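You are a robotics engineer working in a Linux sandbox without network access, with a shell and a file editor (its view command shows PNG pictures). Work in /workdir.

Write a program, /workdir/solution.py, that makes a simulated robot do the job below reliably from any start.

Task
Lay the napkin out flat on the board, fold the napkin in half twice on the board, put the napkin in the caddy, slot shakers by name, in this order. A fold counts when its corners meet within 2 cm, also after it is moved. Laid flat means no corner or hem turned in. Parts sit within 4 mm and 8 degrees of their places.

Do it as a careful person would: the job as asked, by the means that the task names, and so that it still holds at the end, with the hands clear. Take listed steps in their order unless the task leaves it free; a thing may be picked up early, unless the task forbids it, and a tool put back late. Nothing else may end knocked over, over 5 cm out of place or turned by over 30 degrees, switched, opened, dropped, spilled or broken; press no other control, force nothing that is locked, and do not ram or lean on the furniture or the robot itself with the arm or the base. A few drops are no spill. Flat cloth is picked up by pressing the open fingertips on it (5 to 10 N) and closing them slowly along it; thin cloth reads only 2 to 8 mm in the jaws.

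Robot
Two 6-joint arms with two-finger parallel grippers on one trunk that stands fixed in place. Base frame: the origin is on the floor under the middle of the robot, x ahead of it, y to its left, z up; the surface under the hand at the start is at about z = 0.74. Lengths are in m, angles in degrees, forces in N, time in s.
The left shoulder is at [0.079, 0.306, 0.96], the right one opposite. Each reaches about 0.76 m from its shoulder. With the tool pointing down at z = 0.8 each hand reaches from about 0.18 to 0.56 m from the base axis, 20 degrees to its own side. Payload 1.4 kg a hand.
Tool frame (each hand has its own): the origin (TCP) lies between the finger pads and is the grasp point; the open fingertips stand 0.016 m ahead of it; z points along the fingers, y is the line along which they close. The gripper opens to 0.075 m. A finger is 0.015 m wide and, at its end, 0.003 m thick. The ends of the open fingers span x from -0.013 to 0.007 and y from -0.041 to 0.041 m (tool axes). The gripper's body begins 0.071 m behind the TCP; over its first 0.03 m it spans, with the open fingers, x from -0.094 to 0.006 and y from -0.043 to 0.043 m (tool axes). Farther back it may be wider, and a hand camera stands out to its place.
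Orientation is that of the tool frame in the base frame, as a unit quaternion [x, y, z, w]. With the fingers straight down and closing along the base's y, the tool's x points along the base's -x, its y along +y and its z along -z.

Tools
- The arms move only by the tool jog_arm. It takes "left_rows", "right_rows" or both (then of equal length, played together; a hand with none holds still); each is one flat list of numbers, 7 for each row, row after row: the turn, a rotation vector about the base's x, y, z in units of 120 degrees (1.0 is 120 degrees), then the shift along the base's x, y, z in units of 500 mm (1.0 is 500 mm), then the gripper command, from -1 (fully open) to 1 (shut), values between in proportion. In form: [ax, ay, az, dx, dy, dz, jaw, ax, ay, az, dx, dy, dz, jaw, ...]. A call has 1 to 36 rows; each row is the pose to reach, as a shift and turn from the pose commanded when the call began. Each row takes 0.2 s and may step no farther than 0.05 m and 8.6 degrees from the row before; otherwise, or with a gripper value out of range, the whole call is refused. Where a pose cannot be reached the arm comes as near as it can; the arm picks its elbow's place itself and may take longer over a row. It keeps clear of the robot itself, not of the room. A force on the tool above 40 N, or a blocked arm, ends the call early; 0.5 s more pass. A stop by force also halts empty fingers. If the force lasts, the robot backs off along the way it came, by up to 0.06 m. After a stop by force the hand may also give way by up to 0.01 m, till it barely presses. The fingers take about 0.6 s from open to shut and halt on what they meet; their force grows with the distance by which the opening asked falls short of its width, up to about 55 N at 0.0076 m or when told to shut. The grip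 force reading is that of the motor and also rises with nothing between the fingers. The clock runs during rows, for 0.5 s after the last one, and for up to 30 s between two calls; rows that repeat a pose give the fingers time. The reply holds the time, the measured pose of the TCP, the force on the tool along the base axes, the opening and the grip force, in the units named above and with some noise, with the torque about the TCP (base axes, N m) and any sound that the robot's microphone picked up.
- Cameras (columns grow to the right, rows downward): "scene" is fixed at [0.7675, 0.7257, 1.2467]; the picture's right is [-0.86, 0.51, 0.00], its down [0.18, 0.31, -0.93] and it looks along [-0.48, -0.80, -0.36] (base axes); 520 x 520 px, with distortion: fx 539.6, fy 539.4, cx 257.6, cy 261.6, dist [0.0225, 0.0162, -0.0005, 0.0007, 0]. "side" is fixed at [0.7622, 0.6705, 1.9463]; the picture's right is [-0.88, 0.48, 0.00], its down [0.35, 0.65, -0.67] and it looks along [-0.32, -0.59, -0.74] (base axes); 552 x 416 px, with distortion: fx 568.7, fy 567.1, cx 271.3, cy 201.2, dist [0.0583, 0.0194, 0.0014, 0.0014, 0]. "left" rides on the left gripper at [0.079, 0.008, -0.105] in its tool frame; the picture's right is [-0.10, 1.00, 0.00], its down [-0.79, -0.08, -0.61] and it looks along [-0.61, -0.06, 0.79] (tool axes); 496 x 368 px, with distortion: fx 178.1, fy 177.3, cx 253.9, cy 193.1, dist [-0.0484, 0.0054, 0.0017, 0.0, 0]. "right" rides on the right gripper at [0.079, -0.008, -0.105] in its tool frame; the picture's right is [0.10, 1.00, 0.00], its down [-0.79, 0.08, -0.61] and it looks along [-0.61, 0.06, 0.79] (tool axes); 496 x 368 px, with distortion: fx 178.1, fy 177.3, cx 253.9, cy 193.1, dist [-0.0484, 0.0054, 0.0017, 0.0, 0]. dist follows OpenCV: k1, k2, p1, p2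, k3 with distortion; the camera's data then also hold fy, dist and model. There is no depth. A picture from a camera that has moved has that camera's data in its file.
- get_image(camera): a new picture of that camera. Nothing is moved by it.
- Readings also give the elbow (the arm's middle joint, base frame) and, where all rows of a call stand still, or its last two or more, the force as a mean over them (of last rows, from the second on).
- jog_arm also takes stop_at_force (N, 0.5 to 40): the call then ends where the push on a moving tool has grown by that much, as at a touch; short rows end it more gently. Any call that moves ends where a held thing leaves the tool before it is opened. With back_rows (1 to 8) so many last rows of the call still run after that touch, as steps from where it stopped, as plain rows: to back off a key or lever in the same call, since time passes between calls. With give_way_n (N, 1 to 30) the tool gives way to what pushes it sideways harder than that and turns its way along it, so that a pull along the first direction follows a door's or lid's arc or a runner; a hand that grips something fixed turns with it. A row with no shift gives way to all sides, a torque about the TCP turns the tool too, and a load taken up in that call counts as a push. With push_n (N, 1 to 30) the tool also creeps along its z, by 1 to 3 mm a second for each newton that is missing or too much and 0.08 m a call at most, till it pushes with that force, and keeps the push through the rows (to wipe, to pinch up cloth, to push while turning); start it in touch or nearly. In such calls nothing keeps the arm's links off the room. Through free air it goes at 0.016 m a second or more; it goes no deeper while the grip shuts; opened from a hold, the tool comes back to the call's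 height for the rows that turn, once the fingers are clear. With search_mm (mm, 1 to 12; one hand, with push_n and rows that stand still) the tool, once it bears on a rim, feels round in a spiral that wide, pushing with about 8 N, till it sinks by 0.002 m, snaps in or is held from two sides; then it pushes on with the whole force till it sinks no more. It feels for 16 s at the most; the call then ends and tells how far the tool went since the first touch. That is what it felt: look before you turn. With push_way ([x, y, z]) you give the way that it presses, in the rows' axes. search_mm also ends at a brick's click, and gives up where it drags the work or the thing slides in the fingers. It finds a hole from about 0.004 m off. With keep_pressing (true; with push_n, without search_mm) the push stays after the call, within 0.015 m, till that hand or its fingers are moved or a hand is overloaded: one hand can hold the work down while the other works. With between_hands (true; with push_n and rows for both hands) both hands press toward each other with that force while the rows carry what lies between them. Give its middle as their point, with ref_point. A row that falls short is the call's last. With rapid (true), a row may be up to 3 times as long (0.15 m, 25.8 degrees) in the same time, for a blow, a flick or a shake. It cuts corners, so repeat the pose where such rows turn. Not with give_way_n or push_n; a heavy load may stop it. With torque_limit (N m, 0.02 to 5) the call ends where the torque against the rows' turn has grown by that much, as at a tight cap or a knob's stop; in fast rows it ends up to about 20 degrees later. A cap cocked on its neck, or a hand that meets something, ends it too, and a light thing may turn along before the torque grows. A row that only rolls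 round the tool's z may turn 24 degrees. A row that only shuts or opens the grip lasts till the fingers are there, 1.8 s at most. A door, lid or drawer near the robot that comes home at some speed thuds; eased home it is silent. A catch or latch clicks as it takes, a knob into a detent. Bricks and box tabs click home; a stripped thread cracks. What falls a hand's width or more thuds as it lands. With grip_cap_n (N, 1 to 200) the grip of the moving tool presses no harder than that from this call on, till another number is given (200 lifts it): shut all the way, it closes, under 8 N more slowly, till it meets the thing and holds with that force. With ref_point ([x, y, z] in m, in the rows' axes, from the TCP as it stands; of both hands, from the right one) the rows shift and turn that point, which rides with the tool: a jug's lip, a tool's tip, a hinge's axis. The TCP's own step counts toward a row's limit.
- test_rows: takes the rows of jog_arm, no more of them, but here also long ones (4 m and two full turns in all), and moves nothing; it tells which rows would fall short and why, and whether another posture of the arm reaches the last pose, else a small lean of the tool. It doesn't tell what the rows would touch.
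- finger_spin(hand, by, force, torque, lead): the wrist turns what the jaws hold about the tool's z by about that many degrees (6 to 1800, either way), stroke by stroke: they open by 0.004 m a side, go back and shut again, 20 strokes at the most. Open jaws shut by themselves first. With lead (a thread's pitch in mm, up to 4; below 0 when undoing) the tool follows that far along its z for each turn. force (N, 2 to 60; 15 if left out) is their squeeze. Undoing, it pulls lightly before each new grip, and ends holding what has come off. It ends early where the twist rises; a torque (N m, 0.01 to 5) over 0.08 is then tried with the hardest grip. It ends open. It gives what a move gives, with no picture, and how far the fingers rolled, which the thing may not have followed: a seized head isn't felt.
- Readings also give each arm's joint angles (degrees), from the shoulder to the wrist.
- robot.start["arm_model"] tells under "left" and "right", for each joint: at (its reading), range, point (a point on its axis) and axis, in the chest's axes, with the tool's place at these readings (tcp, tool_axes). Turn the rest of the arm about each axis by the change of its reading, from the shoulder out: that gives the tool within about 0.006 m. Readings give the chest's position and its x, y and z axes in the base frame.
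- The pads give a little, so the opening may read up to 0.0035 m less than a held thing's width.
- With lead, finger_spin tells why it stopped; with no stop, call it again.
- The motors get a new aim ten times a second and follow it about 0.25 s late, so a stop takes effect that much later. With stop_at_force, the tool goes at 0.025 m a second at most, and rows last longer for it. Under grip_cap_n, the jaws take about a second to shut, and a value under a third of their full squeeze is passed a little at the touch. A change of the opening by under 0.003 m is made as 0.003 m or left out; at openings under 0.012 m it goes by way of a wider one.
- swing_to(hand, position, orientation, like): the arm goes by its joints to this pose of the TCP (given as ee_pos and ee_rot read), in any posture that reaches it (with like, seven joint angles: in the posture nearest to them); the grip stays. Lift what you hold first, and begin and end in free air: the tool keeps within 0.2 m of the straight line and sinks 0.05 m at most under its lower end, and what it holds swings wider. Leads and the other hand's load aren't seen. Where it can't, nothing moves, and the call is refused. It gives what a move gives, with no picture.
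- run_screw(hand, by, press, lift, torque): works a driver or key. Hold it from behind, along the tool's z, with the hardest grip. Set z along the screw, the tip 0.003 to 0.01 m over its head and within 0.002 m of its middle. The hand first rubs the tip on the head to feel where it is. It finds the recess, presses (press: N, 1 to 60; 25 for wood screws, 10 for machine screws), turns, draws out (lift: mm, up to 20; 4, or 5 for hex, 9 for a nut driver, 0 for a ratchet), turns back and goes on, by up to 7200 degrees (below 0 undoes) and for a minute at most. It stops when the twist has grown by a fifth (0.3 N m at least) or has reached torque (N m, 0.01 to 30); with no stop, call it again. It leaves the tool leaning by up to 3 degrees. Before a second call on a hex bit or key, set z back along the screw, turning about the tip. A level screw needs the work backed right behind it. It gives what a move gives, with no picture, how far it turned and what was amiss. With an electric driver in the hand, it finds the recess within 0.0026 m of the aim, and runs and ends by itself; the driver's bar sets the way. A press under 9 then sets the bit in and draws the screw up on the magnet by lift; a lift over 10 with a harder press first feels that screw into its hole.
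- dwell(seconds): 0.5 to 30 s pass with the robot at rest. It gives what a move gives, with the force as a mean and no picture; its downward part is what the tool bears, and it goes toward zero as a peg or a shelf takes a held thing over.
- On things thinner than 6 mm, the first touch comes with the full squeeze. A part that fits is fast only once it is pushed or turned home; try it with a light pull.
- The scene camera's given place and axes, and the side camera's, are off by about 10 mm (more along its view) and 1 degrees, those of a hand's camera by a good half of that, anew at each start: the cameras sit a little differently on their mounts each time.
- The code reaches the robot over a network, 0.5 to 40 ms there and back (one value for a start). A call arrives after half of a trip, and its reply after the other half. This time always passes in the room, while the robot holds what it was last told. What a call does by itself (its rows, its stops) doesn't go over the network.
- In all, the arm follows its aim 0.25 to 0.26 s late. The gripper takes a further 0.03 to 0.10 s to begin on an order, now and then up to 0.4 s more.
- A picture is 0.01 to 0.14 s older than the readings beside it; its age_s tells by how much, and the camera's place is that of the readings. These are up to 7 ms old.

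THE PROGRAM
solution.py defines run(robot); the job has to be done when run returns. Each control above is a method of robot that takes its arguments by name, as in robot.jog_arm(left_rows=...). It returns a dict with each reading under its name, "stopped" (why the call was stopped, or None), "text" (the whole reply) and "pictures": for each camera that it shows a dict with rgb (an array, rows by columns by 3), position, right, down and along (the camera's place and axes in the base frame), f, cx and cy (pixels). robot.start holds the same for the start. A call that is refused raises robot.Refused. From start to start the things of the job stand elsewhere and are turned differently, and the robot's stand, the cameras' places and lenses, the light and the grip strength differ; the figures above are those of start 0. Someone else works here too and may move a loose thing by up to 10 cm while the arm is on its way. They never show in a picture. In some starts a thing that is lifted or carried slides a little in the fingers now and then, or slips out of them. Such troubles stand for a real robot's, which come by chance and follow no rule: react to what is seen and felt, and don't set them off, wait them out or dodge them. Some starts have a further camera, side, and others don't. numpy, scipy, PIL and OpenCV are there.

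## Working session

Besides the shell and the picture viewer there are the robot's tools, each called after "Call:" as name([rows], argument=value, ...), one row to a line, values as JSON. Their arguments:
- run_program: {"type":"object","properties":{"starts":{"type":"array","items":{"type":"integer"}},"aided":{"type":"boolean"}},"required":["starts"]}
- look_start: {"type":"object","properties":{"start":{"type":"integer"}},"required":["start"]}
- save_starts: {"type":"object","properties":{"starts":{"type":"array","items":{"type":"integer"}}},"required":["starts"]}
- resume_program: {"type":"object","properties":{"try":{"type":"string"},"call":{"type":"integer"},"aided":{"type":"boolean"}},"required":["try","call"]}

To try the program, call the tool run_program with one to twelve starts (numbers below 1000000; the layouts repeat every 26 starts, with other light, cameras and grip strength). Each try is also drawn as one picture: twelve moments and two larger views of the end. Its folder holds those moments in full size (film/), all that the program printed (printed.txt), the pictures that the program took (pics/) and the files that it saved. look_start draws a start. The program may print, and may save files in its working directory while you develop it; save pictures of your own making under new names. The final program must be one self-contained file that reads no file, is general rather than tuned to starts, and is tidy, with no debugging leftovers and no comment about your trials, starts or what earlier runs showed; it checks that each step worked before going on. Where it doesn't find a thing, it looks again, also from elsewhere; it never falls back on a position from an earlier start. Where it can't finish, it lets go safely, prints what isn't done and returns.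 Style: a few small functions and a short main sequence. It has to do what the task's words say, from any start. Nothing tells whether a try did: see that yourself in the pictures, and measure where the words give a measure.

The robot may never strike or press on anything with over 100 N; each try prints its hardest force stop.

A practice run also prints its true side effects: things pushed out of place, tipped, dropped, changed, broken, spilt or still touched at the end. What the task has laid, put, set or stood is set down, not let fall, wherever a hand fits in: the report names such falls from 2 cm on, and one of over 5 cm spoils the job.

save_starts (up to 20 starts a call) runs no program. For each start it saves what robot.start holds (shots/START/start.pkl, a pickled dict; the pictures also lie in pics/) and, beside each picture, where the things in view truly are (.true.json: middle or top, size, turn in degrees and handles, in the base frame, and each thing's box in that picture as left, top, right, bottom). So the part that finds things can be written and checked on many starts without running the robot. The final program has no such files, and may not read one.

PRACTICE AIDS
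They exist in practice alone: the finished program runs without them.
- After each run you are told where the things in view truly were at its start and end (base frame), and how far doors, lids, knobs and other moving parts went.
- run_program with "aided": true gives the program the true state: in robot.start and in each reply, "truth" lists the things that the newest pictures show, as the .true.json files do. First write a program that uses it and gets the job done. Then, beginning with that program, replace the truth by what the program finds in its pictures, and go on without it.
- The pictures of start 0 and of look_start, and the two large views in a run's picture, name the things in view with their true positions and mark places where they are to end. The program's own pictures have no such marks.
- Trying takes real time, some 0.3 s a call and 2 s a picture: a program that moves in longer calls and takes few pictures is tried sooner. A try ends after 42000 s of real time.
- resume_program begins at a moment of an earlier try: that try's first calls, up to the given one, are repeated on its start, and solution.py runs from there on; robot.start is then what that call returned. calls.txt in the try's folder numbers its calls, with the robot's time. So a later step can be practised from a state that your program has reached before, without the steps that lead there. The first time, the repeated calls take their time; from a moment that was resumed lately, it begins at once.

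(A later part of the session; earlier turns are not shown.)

```bash
cd /workdir; cat exp/p15.py exp/wrap.py exp/base.py dev/debug.py build.sh
```

```text
def grip_on(rig, hand, pinch, corner, hem):
    inset = (pinch.middle + pinch.drift * pinch.bite - corner) @ hem[:3, :3] * [1, 1, 0]
    R = hem[:3, :3].T @ rig.tool(hand)[:3, :3]
    return pose(inset - R @ TIP, R)
def drape2(rig, hem, grips, width, place, V):
    low, top = hem @ pose([0.04, 0, 0.15]), place @ pose([-0.09, 0, 0.335])
    frames = [between(low, top, t) for t in (0, 0.25, 0.5, 0.75, 1)]
    later = [place @ pose([x, 0, z]) for x, z in V.get("steps", [(-0.065, 0.3), (0.005, 0.255), (0.13, 0.14), (0.09, 0.115)])]
    for tag, F in (("top2", frames), ("laid2", later)):
        stop = rig.go({hand: [f @ shifted(T, side_of(hand) * width / 2 * LEFT) for f in F] for hand, T in grips.items()}, 0.1); probe(tag)
        if stop: log("stop", stop)
    return holds_cloth(rig, HANDS)
def lay2(rig, grips, place, V):
    yaw = heading_of(place[:3, 0])
    for steps in ([(0.06, 0.095), (0.03, 0.07)], [(0.012, 0.035), (0, 0.014)]):
        seen = napkin_on_board(rig, [rig.look(hand) for hand in HANDS])
        below = {hand: seen.farthest(direction(yaw + 135 * side_of(hand))) for hand in HANDS}
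        hem = hem_frame(below)[:3, :3]
        log("below", [((c - board_top(rig)[:3, 3])[:2] * 1000).round().tolist() for c in below.values()], "wished", ((place - board_top(rig))[:2, 3] * 1000).round())
        paths = {hand: [pose(below[hand], hem) @ shifted(T, [x - 0.003, 0, z]) for x, z in steps] for hand, T in grips.items()}
        rig.go(paths, 0.06)
    rig.settle({hand: path[-1] for hand, path in paths.items()}); probe("placed2")
def pick_up_f(rig, pinches, height, force):
    global pressing
    old = pressing; pressing = lambda n: old(force)
    try: return pick_up(rig, pinches, height)
    finally: pressing = old
def fold_again(rig, strip, V):
    s = page_side(rig)
    near_hand = "left" if s > 0 else "right"; far_hand = other(near_hand)
    for attempt, (inset, bite, force) in enumerate(V.get("A", [(0.013, 0.052, 10), (0.016, 0.06, 10)])):
        C = strip.corners
        corners = dict(zip((near_hand, far_hand), (C[2], C[3]) if s > 0 else (C[1], C[0])))
        hem = hem_frame(corners); yaw = heading_of(hem[:3, 0])
        pa = pleat(corners[near_hand], direction(yaw - 45 * s), 45 * s, inset, bite)
        pe = hem_pinch(corners[far_hand], -direction(yaw + 45 * s), V.get("d", 0.032), 45 * s, 0.002)
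        pinches = {near_hand: pa, far_hand: pe}
        ok = pick_up(rig, {near_hand: pa}, 0.014); probe("heldA")
        if ok and 0.0018 <= rig.gap(near_hand) < 0.004:
            grips = {near_hand: grip_on(rig, near_hand, pa, corners[near_hand], hem)}
            T = leaned(tool_pose(at_height(pa.middle, BOARD_Z + 0.01), pa.heading), np.cross(direction(-25 * s), UP) * np.radians(V.get("lean", 30)))
            rig.go({near_hand: T}, 0.1)
            rig.openings[far_hand] = pe.bite; rig.travel({far_hand: shifted(pe.pose(rig, far_hand), 0.07 * UP)})
            seen = napkin_on_board(rig, [rig.look(far_hand)]); E = seen.farthest(-direction(yaw + 45 * s)); log("E moved", ((E - corners[far_hand]) * 1000).round())
            if np.linalg.norm(E - corners[far_hand]) < 0.035:
                corners[far_hand] = E; pe = pinches[far_hand] = hem_pinch(E, -direction(yaw + 45 * s), V.get("d", 0.032), 45 * s, 0.002)
            if pick_up(rig, {far_hand: pe}, 0.012): break
        let_go(rig, pinches); TAG[0] = "strip"; strip = see_napkin(rig); result(rig, "again"); TAG[0] = "fold2"
    else: return None
    probe("heldE")
    grips = {hand: grip_on(rig, hand, pinch, corners[hand], hem) for hand, pinch in pinches.items()}
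    R = hem[:3, :3].T @ tool_pose(np.zeros(3), pe.heading)[:3, :3]
    grips[far_hand] = pose(apply(grips[far_hand], TIP) - R @ TIP, R)
    B = board_top(rig)[:3, 3]; turned = s * V.get("yaw", 0)
    middle = onto_board(rig, np.array([0.41, 0, BOARD_Z]), 0.145)
    place = pose(middle - 0.055 * direction(turned), turn(np.radians(turned) * UP))
    if drape2(rig, hem, grips, min(np.linalg.norm(corners["left"] - corners["right"]), 0.155), place, V):
        lay2(rig, grips, place, V)
    let_go(rig, pinches)
    return turned + 135 * s
def carry(rig, napkin, opened, V):
    kind = V.get("carry", "closed")
    angle = opened + 180 if kind == "closed" else opened
    corner = napkin.corners[np.argmax((napkin.corners - napkin.middle) @ direction(angle))]
    out = unit(corner - napkin.middle); way = direction(45 + 90 * round((heading_of(out) - 45) / 90))
    middle = compartment(rig)[:3, 3]; end = middle + 0.1 * way; end[0] = max(end[0], 0.235)
    hand = min(HANDS, key=lambda hand: max(rig.distance(hand, corner), rig.distance(hand, end)))
    if kind == "closed": pinch = hem_pinch(corner, out, 0.035, 45 if out[0] * out[1] < 0 else -45)
    else: pinch = pleat(corner, -out, 45 if out[0] * out[1] > 0 else -45, *V.get("P", (0.018, 0.065)))
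    log("carry", kind, hand, round(heading_of(out)), round(pinch.heading))
    ok = pick_up_f(rig, {hand: pinch}, 0.024, 10); probe("heldC")
    if ok:
        heading = pinch.heading + wrap(heading_of(way) - heading_of(out))
        if V.get("hang"):
            start = at_height(rig.tip(hand), BOARD_Z)
            path = [start - 0.04 * out + 0.12 * UP, start - 0.1 * out + 0.25 * UP] + [end - a * way + z * UP for a, z in ((0.24, 0.27), (0.2, 0.2), (0.09, 0.14), (0.03, 0.07), (0, 0.014))]
            rig.go({hand: [tool_pose(p, h) for p, h in zip(path, [pinch.heading] * 2 + [heading])]}, 0.12); probe("hung")
            rig.go({hand: [tool_pose(p, heading) for p in path[3:]]}, 0.08)
        else:
            sx = np.sign(way[0])
            path = [at_height(rig.tip(hand), 0.79)] + list(apply(compartment(rig), [(-0.04 * sx, 0.12, 0.049), (-0.0 * sx, 0.01, 0.034)])) + [end + 0.014 * UP]
            rig.go({hand: [tool_pose(p, h) for p, h in zip(path, (pinch.heading, heading - 25 * sx, heading - 10 * sx, heading))]}, 0.08)
        probe("carried")
    rig.grip({hand: 0.04}, rows=4); rig.rise([hand], CLEAR_Z, 0.1); rig.busy.clear()
    v = rig.look_at(hand, middle, 0.97, 0); note(rig, "caddy", [v], None, middle)

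def open_corner(n, opened):
    yaw = opened + wrap(n.yaw + 45 - opened, 90)
    near = n.outline[np.linalg.norm(n.outline - n.farthest(direction(yaw)), axis=1) < 0.08]
    normals = [direction(yaw + a) for a in (45, -45)]
    return at_height(sum((near @ v).max() * v for v in normals), BOARD_Z), normals
def tap(rig, start, end, gap=0.0):
    hand = min(HANDS, key=lambda hand: rig.distance(hand, start))
    heading = rig.bearing(hand, start) / 2; heading += wrap(heading_of(end - start) + (0 if gap else 90) - heading, 180)
    above = {hand: rig.eased(hand, tool_pose(onto_board(rig, start, 0.006) + 0.015 * UP, heading))}
    rig.openings[hand] = gap
    if not rig.travel(above):
        rig.settle(above, 0.002); rig.grip({hand: gap}, rows=8, **pressing(5))
        for share in (1, 0.7): rig.go({hand: shifted(rig.tool(hand), share * (end - rig.tip(hand)) * [1, 1, 0])}, 0.04, **pressing(3))
        rig.go({hand: shifted(rig.tool(hand), 0.012 * unit(start - end) + 0.012 * UP)}, 0.06)
    rig.rise([hand], BOARD_Z + 0.04, 0.08)
def gather(rig, n, opened, steps):
    corner, normals = open_corner(n, opened); out = unit(sum(normals)); log("corner", ((corner - board_top(rig)[:3, 3]) * 1000).round(), round(heading_of(out)))
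    for kind, *a in steps:
        if kind == "tap":
            k, side, depth = a[:3]; p = corner - side * normals[1 - k]
            tap(rig, p + 0.016 * normals[k], p - (depth + 0.003) * normals[k], *a[3:]); corner = corner - depth * normals[k]
        elif kind == "pull":
            stroke(rig, corner - a[0] * out, corner + (a[1] - a[0]) * out); corner = corner + a[1] * out
        elif kind == "notch":
            inset, gap, push = a; hand = rig.nearer(corner); heading = wrap(heading_of(out), 180)
            above = {hand: rig.eased(hand, tool_pose(corner - inset * out + 0.015 * UP, heading))}; rig.openings[hand] = 0.075
            rig.travel(above); rig.settle(above); level(rig, [hand])
            rig.jog({hand: [(np.r_[-push * u * out, 0, 0, 0], 0.075 + u * (gap - 0.075)) for u in np.r_[np.linspace(0, 1, 14)[1:], 1, 1]]}, **pressing(6))
            rig.grip({hand: 0.06}, rows=3); rig.rise([hand], BOARD_Z + 0.06, 0.08); corner = corner - (push + inset - gap / 2) * out
        probe("g" + kind)
T = lambda d, g=0.0: [("tap", 0, 0.035, d, g), ("tap", 1, 0.025, d, g), ("tap", 0, 0.018, 0.01, g), ("pull", 0.018, 0.03)]
T1 = lambda d, g=0.0: [("tap", 1, 0.035, d, g), ("tap", 0, 0.025, d, g), ("tap", 1, 0.018, 0.01, g), ("pull", 0.018, 0.03)]
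N = lambda *a: [("notch", *a), ("pull", 0.018, 0.03)]
DRAG = [(-0.11, 0.29), (-0.03, 0.22), (0.06, 0.15), (0.13, 0.13), (0.09, 0.115)]
VARIANTS = {2446: dict(g=[T(0.03), T(0.02)]), 2472: dict(g=[T1(0.02), T1(0.02)]), 2498: dict(g=[N(0.025, 0.025, 0.01), T(0.02)]), 2524: dict(g=[T(0.03, 0.03), N(0.02, 0.02, 0.005)], steps=DRAG), 2550: dict(g=[N(0.02, 0.015, 0.02), N(0.02, 0.015, 0.0)], steps=DRAG),
            2576: dict(g=[T1(0.04), T(0.02)]),
            2067: dict(g=[T(0.03), T(0.02)]), 2093: dict(g=[T1(0.03), N(0.02, 0.02, 0.005)], steps=DRAG), 2119: dict(g=[N(0.025, 0.025, 0.01), T1(0.02)]), 2040: dict(g=[T(0.04), T(0.02)]), 2066: dict(g=[T(0.03, 0.03), T(0.02)], steps=DRAG), 2092: dict(g=[N(0.02, 0.015, 0.02), T(0.02)])}
def experiment(robot):
    V = VARIANTS[START]; PAR.update(left=(0.002, 0.011, 0), right=(-0.005, -0.002, 0)); log("V", list(V)); CAP[0] = 190
    rig = Rig(robot); survey(rig); RIG[:] = [rig]
    n = lay_flat(rig); log("FLAT"); CAP[0] = 380
    while not fold_by_corners(rig, push_away(rig, n)): n = lay_flat(rig)
    TAG[0] = "strip"; n = see_napkin(rig); result(rig, "strip")
    TAG[0] = "fold2"; opened = fold_again(rig, n, V); TAG[0] = "square"; n = see_napkin(rig); result(rig, "square")
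    for k, steps in enumerate(V["g"]):
        if opened is not None and spread(truth("napkin", "own_corners")) < 100:
            log("G", steps); gather(rig, n, opened, steps); TAG[0] = "tidy%d" % k; n = see_napkin(rig); result(rig, "tidy")
AID = [True]
def note(rig, tag, views, napkin=None, point=None):
    C = None
    line = ""
    if SPY[0].truth:
        C = truth("napkin", "own_corners"); B = board_top(rig)[:3, 3]
        err = [int(1000 * np.linalg.norm((C - p)[:, :2], axis=1).min()) for p in napkin.corners] if napkin else None
        line = "z%s open %.2f err %s" % (((C - B)[:, 2] * 1000).round().astype(int), truth("napkin", "lies_open"), np.array(err))
    if napkin: log("@" + tag[:6], line, "A%.2f" % napkin.area, (napkin.sides() * 1000).astype(int), "b%s" % np.array([int(1000 * napkin.bluntness(k)) for k in range(4)]))
    pickle.dump(dict(views=[dict(v.__dict__, rgb=v.rgb.astype(np.float16), free=v.free.astype(np.uint8)) for v in views], state=rig.world.state, C=C, open=truth("napkin", "lies_open") if C is not None else 0), open("k%03d_%s.pkl" % (SPY[0].n, tag), "wb"))
    z = BOARD_Z if point is None else point[2]
    g = Grid(board_top(rig)[:3, 3] if point is None else point, (0.44, 0.44) if point is None else (0.3, 0.3), 0.001); P = [g.picture(v, z + 0.002) for v in views]
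    w = [s * (1e-6 + np.exp(-np.linalg.norm(g.xy - v.place[:2] - [0.05, 0], axis=-1) / 0.01 + 20)) for (c, s), v in zip(P, views)]
    im = np.clip(sum(c * k[..., None] for (c, s), k in zip(P, w)) / (sum(w)[..., None] + 1e-12), 0, 255).astype(np.uint8)[..., ::-1].copy()
    for c in [] if C is None else C: cv2.circle(im, tuple(int(k) for k in g.cell(c)[::-1]), 4, (0, 255, 0), 1)
    for c in napkin.corners if napkin else []: cv2.circle(im, tuple(int(k) for k in g.cell(c)[::-1]), 2, (255, 255, 0), -1)
    cv2.imwrite("s%03d_%s.png" % (SPY[0].n, tag), im[::-1, ::-1]); checkpoint(rig)
TAG = ["start"]
_nob = napkin_on_board
def napkin_on_board(rig, views):
    n = _nob(rig, views); RIG[:] = [rig]; note(rig, TAG[0], views, n); return n
_pick_up = pick_up
ROCK = []
def rocked(rig, axes): ROCK.append([round(float(a @ rig.reading[h + "_torque"]) * 100) for h, a in axes.items()] + [round(rig.reading[h + "_contact_force"][2]) for h in axes])
def pick_up(rig, pinches, *a, **k):
    ROCK[:] = []; ok = _pick_up(rig, pinches, *a, **k); log("rock", np.array(ROCK).T.tolist())
    log("pick", ok, [(h[0], "t%d" % round(np.degrees(np.arccos(-p.pose(rig, h)[2, 2]))), ((rig.tip(h) - p.middle - p.drift * p.bite)[:2] * 1000).round().astype(int).tolist(), rig.gap(h)) for h, p in pinches.items()])
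    return ok
def tagged(name):
    f = globals()[name]
    def g(*a, **k):
        TAG[0] = name[:11]; return f(*a, **k)
    globals()[name] = g
for name in ("draw_corners_out", "unroll_corner", "fold_by_corners", "push_away", "draw_into_caddy"): tagged(name)

PAR = dict(left_pinch=('push', 0.027), right_pinch=('pleat',), left=(-0.002, 0.003, 0), right=(-0.004, 0.003, 0), d1=0.027, d2=0.032, slope2=0.002, spring=0.9, h=0.012,
           path=[(-0.09, 0.335), (-0.065, 0.3), (0.005, 0.255), (0.13, 0.14), (0.09, 0.13), (0.04, 0.1)],
           carry=[(-0.06, 0.12, 0.049), (-0.01, 0.01, 0.034), (0.09, -0.09, 0.014)])
def snap2(tag, cam="scene"):
    im = SPY[0].get_image(camera=cam)["pictures"][cam]
    if cam != "scene":
        return cv2.imwrite("s%03d_%s.png" % (SPY[0].n, tag), cv2.resize(im["rgb"][10:330, 94:414], (440, 440))[..., ::-1])
    v = View(im); u = v.project(truth("napkin", "own_corners").mean(0) + 0.02 * UP).astype(int)
    a = np.pad(im["rgb"], ((120, 120), (120, 120), (0, 0)))[u[1]:u[1] + 240, u[0]:u[0] + 240]
    if a.size: cv2.imwrite("s%03d_%s.png" % (SPY[0].n, tag), cv2.resize(a, (440, 440))[..., ::-1])
def probe(tag):
    rig = RIG[0]; snap2("p" + tag); C = truth("napkin", "own_corners"); B = board_top(rig)[:3, 3]
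    log("#" + tag, ((C - B) * 1000).round().astype(int).tolist(), "tips", [((rig.tip(h) - B) * 1000).round().astype(int).tolist() for h in HANDS], [rig.gap(h) for h in HANDS]); return C
def result(rig, tag):
    C = truth_now(rig); D = ((C - board_top(rig)[:3, 3]) * 1000).round().astype(int)
    order = min(([0, 1, 2, 3], [0, 3, 1, 2], [0, 2, 1, 3]), key=lambda o: np.linalg.norm(D[o[0]] - D[o[1]]) + np.linalg.norm(D[o[2]] - D[o[3]]))
    log("=" + tag, D.tolist(), "pairs", [(D[order[k]] - D[order[k + 1]]).tolist() for k in (0, 2)], "spread", spread(C), "open", truth("napkin", "lies_open"), "top", int(1000 * (truth("napkin", "top_z") - BOARD_Z)))

def shaker_truth(rig):
    SPY[0].get_image(camera="scene"); return {t["name"].split()[0]: t for t in SPY[0].truth if t["name"].endswith("shaker")}
def in_caddy(p):
    c = [t for t in SPY[0].truth + SPY[0].start.get("truth", []) if t["name"] == "caddy"][0]; o = np.array(c["top"]) + [0.036, 0, -0.006] if "top" in c else np.array(c["centre"]) - [0, 0, 0.015]
    return np.array(p) - o
def held_truth():
    S = [t for t in SPY[0].truth if t["name"].endswith("shaker")]
    t = max(S, key=lambda t: t["centre"][2]) if HELD[0] is None else ([t for t in S if t["name"].startswith(HELD[0])] or [None])[0]
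    return t and (t["name"][:3], (in_caddy(t["centre"]) * 1000).round().astype(int).tolist(), t["tilt"])
HELD = [None]
def aligned(rig, hand, miss):
    if SPY[0].truth: log("  miss", (miss * 1000).round(1), "true", held_truth(), "gap", rig.gap(hand))
def pressed(rig, hand, h):
    snap2("pressed", hand)
    if SPY[0].truth: log("  pressed %.1f" % (h * 1000), "true", held_truth(), "F", rig.reading[hand + "_contact_force"])
def taken(rig, hand, tilt, name):
    HELD[0] = name; log("taken", hand, tilt, name, hand and rig.gap(hand), hand and hand in rig.loads and (rig.loads[hand][8:].mean(0) * 1000).round(1)); checkpoint(rig)
_look = Rig.look
def look(self, hand, rough=False):
    v = _look(self, hand, rough)
    if TAG[0] == "shakers":
        pickle.dump(dict(view=dict(v.__dict__, rgb=v.rgb.astype(np.float16), free=v.free.astype(np.uint8)), state=self.world.state, hand=hand, truth=SPY[0].truth, load=self.loads.get(hand)), open("v%03d.pkl" % SPY[0].n, "wb"))
    return v
Rig.look = look
_cbp = cap_by_parallax
def cap_by_parallax(views, near):
    r = _cbp(views, near); log("  cap", None if r is None else ((r - near) * 1000).round(1), None if r is None else round(r[2], 3)); return r
def stage(rig, name, f, *a):
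    try: return f(rig, *a)
    except Unfinished as e: log("UNFINISHED", name, e)
def saved_napkin(rig, run, call):
    import glob
    views = []
    for d in pickle.load(open(glob.glob("/workdir/runs/%s_start%d/k%03d_*.pkl" % (run, START, call))[0], "rb"))["views"]:
        v = View.__new__(View); v.__dict__.update(d, rgb=d["rgb"].astype(np.float32), free=d["free"].astype(np.float32)); views.append(v)
    return _nob(rig, views)
def at_call(robot, run, call):
    rig = restore(robot, "/workdir/runs/%s_start%d/cp%03d.pkl" % (run, START, call), START)[0]; log("clock", time.strftime("%H:%M:%S")); return rig
X, Y = np.eye(3)[:2]
START = int(os.getcwd().split("start")[-1].split("_")[0]) if "start" in os.getcwd() else 0
def state(rig, tag, cams=()):
    for c in cams or ("scene",):
        im = SPY[0].get_image(camera=c)["pictures"][c]["rgb"]
        if cams: cv2.imwrite("s%03d_%s_%s.png" % (SPY[0].n, tag, c), im[..., ::-1])
    C = truth("napkin", "own_corners"); B = truth("board", "top")
    d = lambda i, j: int(round(1000 * np.linalg.norm(C[i] - C[j])))
    log("@" + tag, ((C - B) * 1000).round().astype(int).tolist(), "sides", [d(0, 1), d(1, 2), d(2, 3), d(3, 0)], "diag", [d(0, 2), d(1, 3)],
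        "open", truth("napkin", "lies_open"), "top", int(1000 * (truth("napkin", "top_z") - BOARD_Z)))
    return C
def resumed(robot, run, k):
    import glob
    return restore(robot, sorted(glob.glob("/workdir/runs/%s_start%d/cp*.pkl" % (run, START)))[k], START)[0]
def variant():
    L = open("/workdir/tmp/queue.txt").read().split("\n"); open("/workdir/tmp/queue.txt", "w").write("\n".join(L[1:]))
    log("variant", L[0]); return eval("dict(" + L[0] + ")")
def spread(C):
    return int(1000 * max(np.linalg.norm(a - b) for a in C for b in C))

def truth_now(rig):
    SPY[0].get_image(camera="scene"); return truth("napkin", "own_corners")
def pairs(rig, tag):
    """corners relative to the board, in the order far-left, near-left, near-right, far-right of the flat napkin"""
    C = truth_now(rig)[[1, 2, 3, 0]]; D = ((C - board_top(rig)[:3, 3]) * 1000).round().astype(int)
    log("#" + tag, D.tolist(), "L", (D[0] - D[1]).tolist(), "R", (D[3] - D[2]).tolist(), "spread", spread(C)); return C


# ---- development only
import pickle, os, time, sys, traceback
np.set_printoptions(suppress=True, linewidth=200, precision=3)
class Spy:
    def __init__(s, robot):
        s.r, s.start, s.Refused, s.n = robot, robot.start, robot.Refused, 0
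        s.truth = robot.start.get("truth"); s.calls = []; s.t = 0; s.boards = [t for t in s.truth or [] if t["name"] == "board"]
    def __getattr__(s, name):
        def call(**kw):
            if s.t > CAP[0]: raise TimeoutError("cap")
            r = getattr(s.r, name)(**kw); s.n += 1; s.t = r.get("t", s.t)
            if r.get("truth"): s.truth = r["truth"]
            s.boards = s.boards or [t for t in s.truth or [] if t["name"] == "board"]
            if r.get("stopped"): log("STOPPED", r["stopped"])
            for k in r:
                if "out of reach" in k or "short" in k: log(k, r[k])
            s.calls.append((name, kw, {k: v for k, v in r.items() if k != "pictures"}))
            return r
        return call
SPY = [None]; CAP = [1500]
def log(*a):
    with open("log.txt", "a") as f: print("[%d %.0fs]" % (SPY[0].n, SPY[0].t), *a, file=f)
def truth(name, key="centre"):
    v = np.array([t[key] for t in SPY[0].truth if t["name"] == name and key in t][0])
    if RIG and key in ("centre", "top", "own_corners", "corners"):
        b = [t for t in SPY[0].boards if "yaw" in t][0]
        v = apply(RIG[0].world.frame("board") @ np.linalg.inv(pose([*b.get("top", b.get("centre"))[:2], TABLE_Z], turn(np.radians(b["yaw"] + 90) * UP))), v)
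    return v
RIG = []; LIGHT = [None]
def snap(tag, cams=("scene",)):
    for c in cams:
        if c in ("side",) and c not in SIDE: continue
        im = SPY[0].get_image(camera=c)["pictures"][c]["rgb"]
        cv2.imwrite("s%03d_%s_%s.png" % (SPY[0].n, tag, c), im[..., ::-1])
    t = [t for t in SPY[0].truth or [] if t["name"] == "napkin"]
    if t: log("snap", tag, t[0]["own_corners"], {k: v for k, v in t[0].items() if k not in ("own_corners", "corners", "name")})
SIDE = ["side"]
def keep(tag, obj):
    pickle.dump(obj.__dict__ if isinstance(obj, View) else obj, open("k%03d_%s.pkl" % (SPY[0].n, tag), "wb"))
def checkpoint(rig, **extra):
    pickle.dump(({k: v for k, v in rig.__dict__.items() if k not in ("robot", "world")}, rig.world.state, rig.world.covariance, dict(extra, start=LIGHT[0], boards=SPY[0].boards)), open("cp%03d.pkl" % SPY[0].n, "wb"))
    log("checkpoint")
def restore(robot, path, start):
    class R0: pass
    d, state, covariance, extra = pickle.load(open(path, "rb"))
    r0 = R0(); r0.start = extra.get("start") or pickle.load(open("/workdir/shots/%d/start.pkl" % start, "rb")); LIGHT[0] = dict(r0.start, pictures={})
    rig = Rig(r0); rig.world.state, rig.world.covariance = state, covariance
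    if extra.get("boards"): SPY[0].boards = extra["boards"]
    rig.__dict__.update(d); rig.robot = robot
    RIG[:] = [rig]
    if 'left_ee_pos' in robot.start: rig.reading = robot.start
    return rig, extra
def run(robot):
    SPY[0] = Spy(robot); LIGHT[0] = dict(robot.start, pictures={})
    try: experiment(SPY[0])
    except Exception: log(traceback.format_exc())
    finally: pickle.dump(SPY[0].calls, open("calls.pkl", "wb"))
#!/bin/bash
# usage: build.sh [experiment file]; without one, builds the plain program
cd /workdir
if [ -n "$1" ]; then cat parts/*.py dev/debug.py "$@" > solution.py; else cat parts/*.py > solution.py; fi
python3 -m py_compile solution.py && wc -l solution.py
```

```bash
cd /workdir; cat parts/50_napkin_sight.py; for s in 2040 2067 2119; do echo "== $s"; grep -vE "checkpoint" runs/108_start$s/log.txt | sed -n '/=strip/,$p' | cut -c1-260; done
```

```text
# ---------------------------------------------------------------- seeing the napkin

def disc(radius):
    return cv2.getStructuringElement(cv2.MORPH_ELLIPSE, (2 * radius + 1,) * 2)


def reshape_mask(mask, operation, radius):
    return cv2.morphologyEx(mask.astype(np.uint8), operation, disc(radius)) > 0


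def cloth_on_board(rgb, on_board):
    """The share of cloth at each cell of a picture, by how much of the wood's yellow is missing."""
    red, yellow = tones(rgb)[1:]
    checks = reshape_mask(is_check(rgb) | on_board & (red > 0.2 + 1.5 * np.abs(yellow)), cv2.MORPH_OPEN, 2)
    near = reshape_mask(checks, cv2.MORPH_DILATE, 28)
    yellow = (rgb[..., 1] - rgb[..., 2]) / (rgb[..., 0] + 4)
    if not checks.any() or not (on_board & ~near).any():
        return np.zeros(checks.shape)
    wood, cloth = np.median(yellow[on_board & ~near]), np.median(yellow[checks])
    share = np.clip((wood - yellow) / (wood - cloth), 0, 1)
    return np.where(on_board, share * near, reshape_mask(checks, cv2.MORPH_CLOSE, 14))


class Napkin:
    """The outline of the napkin, in steps of a millimetre, and its four corners, anticlockwise from the far left."""

    def __init__(self, mask, grid, z):
        contours = cv2.findContours(mask.astype(np.uint8), cv2.RETR_EXTERNAL, cv2.CHAIN_APPROX_NONE)[0]
        contour = max(contours, key=cv2.contourArea)
        self.area = cv2.contourArea(contour) * grid.step ** 2 / NAPKIN_SIDE ** 2
        points = ndimage.gaussian_filter1d(grid.place(contour[:, 0, ::-1]), 2, axis=0, mode="wrap")
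        run = np.r_[0, np.cumsum(np.linalg.norm(np.diff(points, axis=0), axis=1))]
        marks = np.arange(0, run[-1], 0.001)
        self.outline = np.c_[np.interp(marks, run, points[:, 0]), np.interp(marks, run, points[:, 1]), np.full(len(marks), z)]
        self.middle = at_height(grid.place(np.argwhere(mask).mean(0)), z)
        self.yaw = wrap(-cv2.minAreaRect(contour)[2], 90)
        self.axis = heading_of(np.linalg.eigh(np.cov(np.argwhere(mask).T))[1][:, 1])
        self.marks = [np.argmax(self.outline @ direction(self.yaw + angle)) for angle in (45, 135, -135, -45)]
        self.corners = self.outline[self.marks]

    def farthest(self, way):
        return self.outline[np.argmax(self.outline @ way)]

    def stretch(self, start, stop):
        return self.outline[np.arange(start, stop) % len(self.outline)]

    def inward(self, k):
        """The way from a corner into the cloth."""
        return unit(self.stretch(self.marks[k] - 50, self.marks[k] + 50).mean(0) - self.corners[k])

    def side_middle(self, k):
        middle = (self.corners[k] + self.corners[(k + 1) % 4]) / 2
        return self.outline[np.linalg.norm(self.outline - middle, axis=1).argmin()]

    def sides(self):
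        """The lengths of the left, near, right and far side."""
        return np.linalg.norm(np.roll(self.corners, -1, 0) - self.corners, axis=1)

    def bluntness(self, k):
        """By how much a corner falls short of the point where its two hems would meet."""
        lines = [cv2.fitLine(self.stretch(self.marks[k] + a, self.marks[k] + b)[:, :2].astype(np.float32),
                             cv2.DIST_L2, 0, 0.01, 0.01).ravel() for a, b in ((-70, -25), (25, 70))]
        steps = np.linalg.lstsq(np.c_[lines[0][:2], -lines[1][:2]], lines[1][2:] - lines[0][2:], rcond=None)[0]
        return (self.corners[k, :2] - lines[0][2:] - steps[0] * lines[0][:2]) @ self.inward(k)[:2]

    def shortfalls(self):
        return np.maximum(NAPKIN_SIDE - self.sides(), 0)

    def flaws(self):
        """How much cloth seems to be missing at each corner."""
        return self.shortfalls() + np.roll(self.shortfalls(), 1) + [2 * abs(self.bluntness(k)) for k in range(4)]

    def is_flat(self):
        return self.area > 0.93 and self.shortfalls().max() < 0.016 and max(map(self.bluntness, range(4))) < 0.01


def napkin_on_board(rig, views):
    board = board_top(rig)
    grid = Grid(board[:3, 3], BOARD_SIZE + 0.2, 0.001)
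    on_board = (np.abs((grid.xy - board[:2, 3]) @ board[:2, :2]) < BOARD_SIZE[:2] / 2 - 0.005).all(-1)
    total, weights = np.zeros(grid.shape), np.full(grid.shape, 1e-9)
    for view in views:
        rgb, seen = grid.picture(view, BOARD_Z + 0.002)
        weight = seen / (((grid.xy - view.place[:2]) ** 2).sum(-1) + (view.place[2] - BOARD_Z) ** 2) ** 2
        total += weight * cloth_on_board(rgb * seen[..., None], on_board & seen)
        weights += weight
    mask = reshape_mask(total / weights > 0.55, cv2.MORPH_OPEN, 3)
    return Napkin(mask, grid, BOARD_Z) if mask.sum() > 8000 else None


def see_napkin(rig):
    """Looks at the near and the far half of the board, with the other hand too if that shows no napkin."""
    rig.world.loosen()
    board = board_top(rig)
    hand = rig.nearer(board[:3, 3])
    for hand in (hand, other(hand)):
        rig.openings[hand] = 0.0
        napkin = napkin_on_board(rig, [rig.look_at(hand, apply(board, x * AHEAD), 0.96, 0) for x in (-0.085, 0.09)])
        if napkin:
            return napkin
    raise Unfinished("the napkin is not to be seen on the board")
== 2040
[146 200s] =strip [[-139, -153, 1], [-139, 166, 1], [-144, 181, 1], [-169, -128, 1]] pairs [[30, -25, 0], [5, -15, 0]] spread 334 open 0.54 top 15
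[163 223s] rock [[21, 19, 16, -23, 17, -23, 29], [8, 8, 9, 8, 11, 10, 12]]
[163 223s] pick True [('r', 't0', [-1, -2], 0.0019)]
[164 223s] #heldA [[-146, -138, 1], [-133, 171, 9], [-143, 182, 21], [-177, -110, 1]] tips [[-250, 725, 207], [-133, 169, 7]] [0.0391, 0.0019]
[167 228s] @fold2 z[ 1 13 20  1] open 0.51 err [130  47  24 141] A0.46 [168 277 116 347] b[  4 -28  -2 -12]
[167 228s] E moved [-15.  -2.   0.]
[176 241s] rock [[-8, 0], [7, 8]]
[176 241s] pick True [('l', 't21', [8, -5], 0.0021)]
[177 241s] #heldE [[-146, -139, 1], [-133, 169, 14], [-148, 178, 20], [-178, -110, 1]] tips [[-19, 158, 5], [-130, 170, 12]] [0.0021, 0.0019]
[179 247s] #top2 [[-193, -15, 23], [-185, -10, 333], [-194, -23, 332], [-206, 2, 85]] tips [[-175, 107, 327], [-181, -1, 336]] [0.0021, 0.0021]
[181 252s] #laid2 [[-167, 38, 1], [-2, -15, 114], [-10, -28, 117], [-79, 20, 3]] tips [[13, 102, 122], [1, -5, 115]] [0.0021, 0.0021]
[183 252s] @fold2 z[  1 114 117   3] open 0.23 err [144  47   3 118] A0.21 [225  43 257  60] b[-25  33  19  30]
[183 252s] below [[-157.0, 87.0], [-166.0, 42.0]] wished [-100.   55.]
[186 256s] @fold2 z[ 2 70 76  2] open 0.19 err [204  42   3 136] A0.18 [242  38 219 107] b[ 9 36 23  0]
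[186 256s] below [[-156.0, 80.0], [-173.0, 45.0]] wished [-99.  55.]
[187 259s] right hand out of reach, approached as far as the arm can row 7 (row 7: the arm would meet the other arm; short by 0.006 m and 0.0 degrees)
[188 259s] STOPPED stopped in row 1 (left hand): the arm was blocked (hand on the other arm); the commanded pose is now the measured one
[189 259s] #placed2 [[-181, 46, 3], [-167, 37, 24], [-181, 29, 30], [-99, 7, 2]] tips [[-143, 58, 14], [-161, 43, 22]] [0.0021, 0.0021]
[196 270s] @square z[ 2 17  3  2] open 0.20 err [148  37   6 108] A0.20 [167  83 186 118] b[  6  26 -17   1]
[197 270s] =square [[-180, 47, 2], [-172, 26, 17], [-183, 0, 3], [-99, 7, 2]] pairs [[-8, 21, -15], [-84, -7, 1]] spread 89 open 0.2 top 55
[197 270s] G [('tap', 0, 0.035, 0.04, 0.0), ('tap', 1, 0.025, 0.04, 0.0), ('tap', 0, 0.018, 0.01, 0.0), ('pull', 0.018, 0.03)]
[197 270s] corner [-174.  -19.    0.] -122
[205 281s] #gtap [[-181, 67, 2], [-179, 55, 17], [-192, 35, 3], [-102, 7, 1]] tips [[-253, 726, 207], [-154, 28, 40]] [0.0437, 0.0]
[214 293s] #gtap [[-163, 76, 3], [-154, 72, 4], [-168, 41, 1], [-96, 15, 1]] tips [[-251, 726, 208], [-157, 50, 39]] [0.0437, 0.0]
[223 305s] #gtap [[-165, 88, 3], [-156, 84, 5], [-173, 54, 1], [-98, 15, 1]] tips [[-250, 724, 207], [-131, 40, 38]] [0.0437, 0.0]
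[231 313s] #gpull [[-178, 63, 2], [-170, 60, 5], [-194, 43, 1], [-101, 12, 3]] tips [[-251, 725, 207], [-163, 23, 16]] [0.0437, 0.0]
[236 318s] @tidy0 z[2 5 1 3] open 0.20 err [152  62   3 106] A0.21 [166  84 202 117] b[  7  -2 -12   4]
[237 318s] =tidy [[-178, 63, 2], [-170, 60, 5], [-193, 43, 1], [-101, 12, 3]] pairs [[-8, 3, -3], [-92, 31, -2]] spread 97 open 0.2 top 43
[237 318s] G [('tap', 0, 0.035, 0.02, 0.0), ('tap', 1, 0.025, 0.02, 0.0), ('tap', 0, 0.018, 0.01, 0.0), ('pull', 0.018, 0.03)]
[237 318s] corner [-193.   24.    0.] -135
[246 329s] #gtap [[-177, 73, 3], [-170, 73, 5], [-193, 58, 0], [-102, 12, 2]] tips [[-251, 726, 208], [-161, 46, 40]] [0.0437, 0.0]
[255 341s] #gtap [[-173, 74, 1], [-167, 71, 5], [-191, 58, 1], [-102, 12, 2]] tips [[-251, 726, 208], [-179, 67, 40]] [0.0437, 0.0]
[264 352s] #gtap [[-174, 80, 1], [-168, 78, 5], [-193, 64, 0], [-103, 12, 2]] tips [[-252, 726, 207], [-157, 53, 38]] [0.0437, 0.0]
[274 363s] #gpull [[-192, 64, 1], [-187, 61, 3], [-212, 41, -10], [-111, 4, 2]] tips [[-251, 725, 208], [-196, 39, 18]] [0.0437, 0.0]
[279 367s] @tidy1 z[  1   3 -10   2] open 0.20 err [153  63   3 100] A0.21 [163  90 203 118] b[  7  -1 -13   1]
[280 367s] =tidy [[-192, 65, 1], [-187, 61, 3], [-211, 41, -10], [-111, 4, 2]] pairs [[-5, 4, -2], [-100, 37, -12]] spread 107 open 0.2 top 44
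== 2067
[97 131s] =strip [[-114, -155, 1], [-115, 161, 1], [-122, 151, 1], [-110, -153, 2]] pairs [[-4, -2, -1], [7, 10, 0]] spread 316 open 0.52 top 13
[107 156s] rock [[33, 29, -15, 3], [8, 10, 9, 11]]
[107 156s] pick True [('r', 't0', [-4, -1], 0.0027)]
[108 156s] #heldA [[-121, -140, 1], [-111, 155, 27], [-116, 165, 15], [-120, -136, 2]] tips [[-167, 778, 208], [-107, 149, 13]] [0.0391, 0.0027]
[111 162s] @fold2 z[ 1 19 10  2] open 0.46 err [115   6  45 156] A0.40 [124 299 110 340] b[  4  -2   6 -13]
[111 162s] E moved [-38.  -2.   0.]
[127 181s] rock [[-11, -14, -12, -7, -14, 2], [5, 6, 5, 6, 7, 10]]
[127 181s] pick False [('l', 't24', [14, -1], 0.0)]
[134 191s] @strip z[1 2 6 2] open 0.49 err [117   8   2 152] A0.48 [127 305 151 327] b[-1 -3  2 -1]
[135 191s] =again [[-121, -141, 1], [-105, 169, 2], [-124, 167, 6], [-120, -136, 2]] pairs [[-1, -5, -1], [19, 2, -4]] spread 310 open 0.49 top 27
[152 218s] rock [[35, 27, 10, -19, 44, -22, 41], [10, 9, 9, 10, 12, 10, 12]]
[152 218s] pick True [('r', 't0', [-2, -3], 0.0025)]
[153 218s] #heldA [[-129, -126, 1], [-105, 159, 25], [-116, 177, 27], [-129, -120, 1]] tips [[-167, 780, 205], [-104, 155, 14]] [0.0441, 0.0025]
[156 224s] @fold2 z[ 1 17 18  1] open 0.44 err [102  14 139 157] A0.28 [117 351  28 329] b[  4 -11  11  14]
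[156 224s] E moved [-20.  -9.   0.]
[168 239s] rock [[-15, -3], [6, 6]]
[168 239s] pick True [('l', 't15', [4, -2], 0.0021)]
[169 239s] #heldE [[-129, -126, 1], [-109, 157, 17], [-120, 175, 18], [-129, -119, 1]] tips [[-24, 154, 3], [-99, 157, 10]] [0.0021, 0.0025]
[171 245s] #top2 [[-137, 65, 77], [-172, 0, 333], [-186, -6, 323], [-166, 29, 96]] tips [[-158, 88, 326], [-164, 15, 336]] [0.0021, 0.0025]
[173 250s] #laid2 [[-80, 54, 1], [14, -3, 120], [-4, -11, 120], [-49, -6, 5]] tips [[24, 87, 120], [15, 12, 114]] [0.0021, 0.0025]
[175 250s] @fold2 z[  1 120 120   5] open 0.17 err [97  2 18 76] A0.13 [154  84 131  85] b[  17   17 -204   22]
[175 250s] below [[-80.0, 52.0], [-77.0, 2.0]] wished [-87.  54.]
[178 253s] @fold2 z[ 1 76 75  5] open 0.16 err [207   1  22 142] A0.16 [226  87 144 113] b[ 35  19 433 -55]
[178 253s] below [[-79.0, 53.0], [-76.0, 3.0]] wished [-86.  54.]
[183 258s] #placed2 [[-91, 49, 1], [-68, -2, 21], [-85, -10, 21], [-55, -7, 1]] tips [[-60, 33, 9], [-67, 13, 13]] [0.0021, 0.0025]
[190 270s] @square z[ 1 21  6  4] open 0.17 err [147   3  23 133] A0.16 [157  55 154 108] b[ 7 10  3  0]
[191 270s] =square [[-75, 11, 1], [-51, -17, 21], [-66, -29, 6], [-25, -26, 4]] pairs [[-9, 40, -5], [-26, 9, 17]] spread 61 open 0.17 top 49
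[191 270s] G [('tap', 0, 0.035, 0.03, 0.0), ('tap', 1, 0.025, 0.03, 0.0), ('tap', 0, 0.018, 0.01, 0.0), ('pull', 0.018, 0.03)]
[191 270s] corner [-26. -82.   0.] -104
[200 281s] #gtap [[-84, 39, 1], [-67, 9, 20], [-85, 2, 7], [-44, -7, 3]] tips [[-168, 779, 207], [-22, -34, 33]] [0.0445, 0.0]
[209 294s] #gtap [[-84, 40, 1], [-66, 8, 20], [-83, 2, 6], [-36, -9, 6]] tips [[-168, 779, 209], [-24, -20, 40]] [0.0445, 0.0]
[218 306s] #gtap [[-91, 65, 1], [-77, 32, 20], [-94, 28, 6], [-49, 12, 1]] tips [[-167, 779, 210], [-12, -22, 32]] [0.0445, 0.0]
[226 315s] #gpull [[-91, 66, 1], [-76, 32, 20], [-94, 28, 6], [-49, 12, 1]] tips [[-168, 778, 206], [-32, -53, 15]] [0.0445, 0.0]
[231 320s] @tidy0 z[ 1 20  6  1] open 0.16 err [147   2  18 127] A0.16 [158  51 158 109] b[  7  17 -27   6]
[232 320s] =tidy [[-91, 66, 1], [-76, 32, 20], [-94, 28, 6], [-49, 12, 1]] pairs [[3, 38, -5], [-27, 20, 19]] spread 67 open 0.16 top 47
[232 320s] G [('tap', 0, 0.035, 0.02, 0.0), ('tap', 1, 0.025, 0.02, 0.0), ('tap', 0, 0.018, 0.01, 0.0), ('pull', 0.018, 0.03)]
[232 320s] corner [-81. -23.   0.] -128
[242 331s] #gtap [[-88, 87, 1], [-79, 52, 20], [-97, 50, 6], [-59, 27, 1]] tips [[-168, 778, 208], [-56, 4, 37]] [0.0445, 0.0]
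[253 345s] #gtap [[-79, 88, 1], [-71, 53, 21], [-89, 52, 6], [-52, 32, 3]] tips [[-167, 778, 207], [-61, 24, 38]] [0.0445, 0.0]
[262 357s] #gtap [[-78, 97, 1], [-72, 62, 20], [-90, 61, 6], [-54, 39, 3]] tips [[-168, 779, 208], [-49, 12, 37]] [0.0445, 0.0]
[270 365s] #gpull [[-80, 99, 1], [-78, 56, 15], [-99, 62, 5], [-64, 26, 1]] tips [[-168, 779, 208], [-85, -4, 18]] [0.0445, 0.0]
[275 370s] @tidy1 z[ 1 15  5  1] open 0.18 err [158  13  14 131] A0.17 [146  64 167 110] b[ 7 -1  4  3]
[276 370s] =tidy [[-80, 99, 1], [-78, 56, 15], [-99, 62, 5], [-64, 26, 1]] pairs [[19, 37, -4], [-14, 30, 14]] spread 73 open 0.18 top 43
== 2119
[158 203s] =strip [[-97, -74, 1], [-65, 239, -21], [-39, 238, -20], [-92, -51, 2]] pairs [[-5, -23, -1], [-26, 1, -1]] spread 317 open 0.5 top 14
[175 229s] rock [[37, 35, 27, 21, 20, 27, 23], [10, 11, 8, 7, 9, 9, 10]]
[175 229s] pick True [('r', 't0', [4, 6], 0.0024)]
[176 229s] #heldA [[-113, -37, 1], [-64, 238, -10], [-52, 228, -16], [-108, -14, 1]] tips [[-178, 795, 208], [-39, 207, 6]] [0.039, 0.0024]
[179 235s] @fold2 z[  1 -11   3   1] open 0.44 err [127  43  73 184] A0.38 [132 252 112 325] b[  0  38 -11  -5]
[179 235s] E moved [ -0. -14.   0.]
[193 251s] left hand out of reach, approached as far as the arm can row 10 (row 10: the arm would meet the robot's body; short by 0.001 m and 0.0 degrees)
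[194 252s] rock [[-25, -23, -16, -21, -17, -3], [10, 9, 10, 10, 10, 10]]
[194 252s] pick False [('l', 't30', [13, -1], 0.0)]
[201 262s] @strip z[  1 -21 -19   3] open 0.47 err [143  18   2 153] A0.41 [141 263 150 261] b[10 -9  5  2]
[202 262s] =again [[-110, -40, 1], [-76, 240, -21], [-61, 239, -19], [-106, -15, 3]] pairs [[-4, -25, -2], [-15, 1, -2]] spread 284 open 0.47 top 25
[219 288s] rock [[36, 29, 29, 32, 25, 30, 32], [7, 9, 7, 9, 9, 9, 10]]
[219 288s] pick True [('r', 't0', [-3, 1], 0.0027)]
[220 288s] #heldA [[-122, -14, 1], [-86, 219, -3], [-66, 236, -17], [-116, 9, 2]] tips [[-173, 792, 205], [-55, 210, 5]] [0.0435, 0.0027]
[223 294s] @fold2 z[  1 -10 -10   2] open 0.40 err [119  30  28 170] A0.38 [136 214 141 290] b[  3  -5  88 -10]
[223 294s] E moved [-15. -12.   0.]
[239 312s] rock [[-16, -17, -17, -18, -8, 7, 1], [8, 8, 10, 9, 11, 10, 10]]
[239 312s] pick True [('l', 't30', [2, 4], 0.0018)]
[240 312s] #heldE [[-112, -22, 1], [-73, 215, -10], [-52, 232, -11], [-107, 0, 2]] tips [[39, 175, 19], [-47, 206, 11]] [0.0018, 0.0027]
[242 319s] #top2 [[-170, -44, 128], [-169, -26, 314], [-181, -6, 297], [-182, -36, 176]] tips [[-176, 109, 313], [-176, 3, 336]] [0.0018, 0.0027]
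[244 324s] #laid2 [[-39, -7, 1], [7, -29, 95], [-18, -11, 93], [70, -48, 16]] tips [[14, 99, 117], [7, 3, 116]] [0.0018, 0.0027]
[246 324s] @fold2 z[ 1 95 93 16] open 0.16 err [205 160   6  15] A0.20 [101 163 110 192] b[-47   6 -33  14]
[246 324s] below [[2.0, 108.0], [-24.0, -12.0]] wished [-97.  56.]
[249 327s] @fold2 z[ 1 46 46 16] open 0.15 err [164  43  14  99] A0.18 [129 135  85 134] b[-32  -9  11 -29]
[249 327s] below [[3.0, 90.0], [3.0, -21.0]] wished [-98.  56.]
[254 332s] #placed2 [[-40, -3, 1], [14, -36, 1], [-21, -18, 1], [68, -50, 8]] tips [[24, 65, 19], [11, -10, 15]] [0.0018, 0.0027]
[261 343s] @square z[1 1 1 6] open 0.17 err [152  26  16  69] A0.16 [150  74 119 115] b[ 47  12 -29   8]
[262 343s] =square [[-42, 10, 1], [18, -10, 1], [-26, -12, 1], [67, -23, 6]] pairs [[-16, 22, 0], [-49, 13, -5]] spread 113 open 0.17 top 63
```

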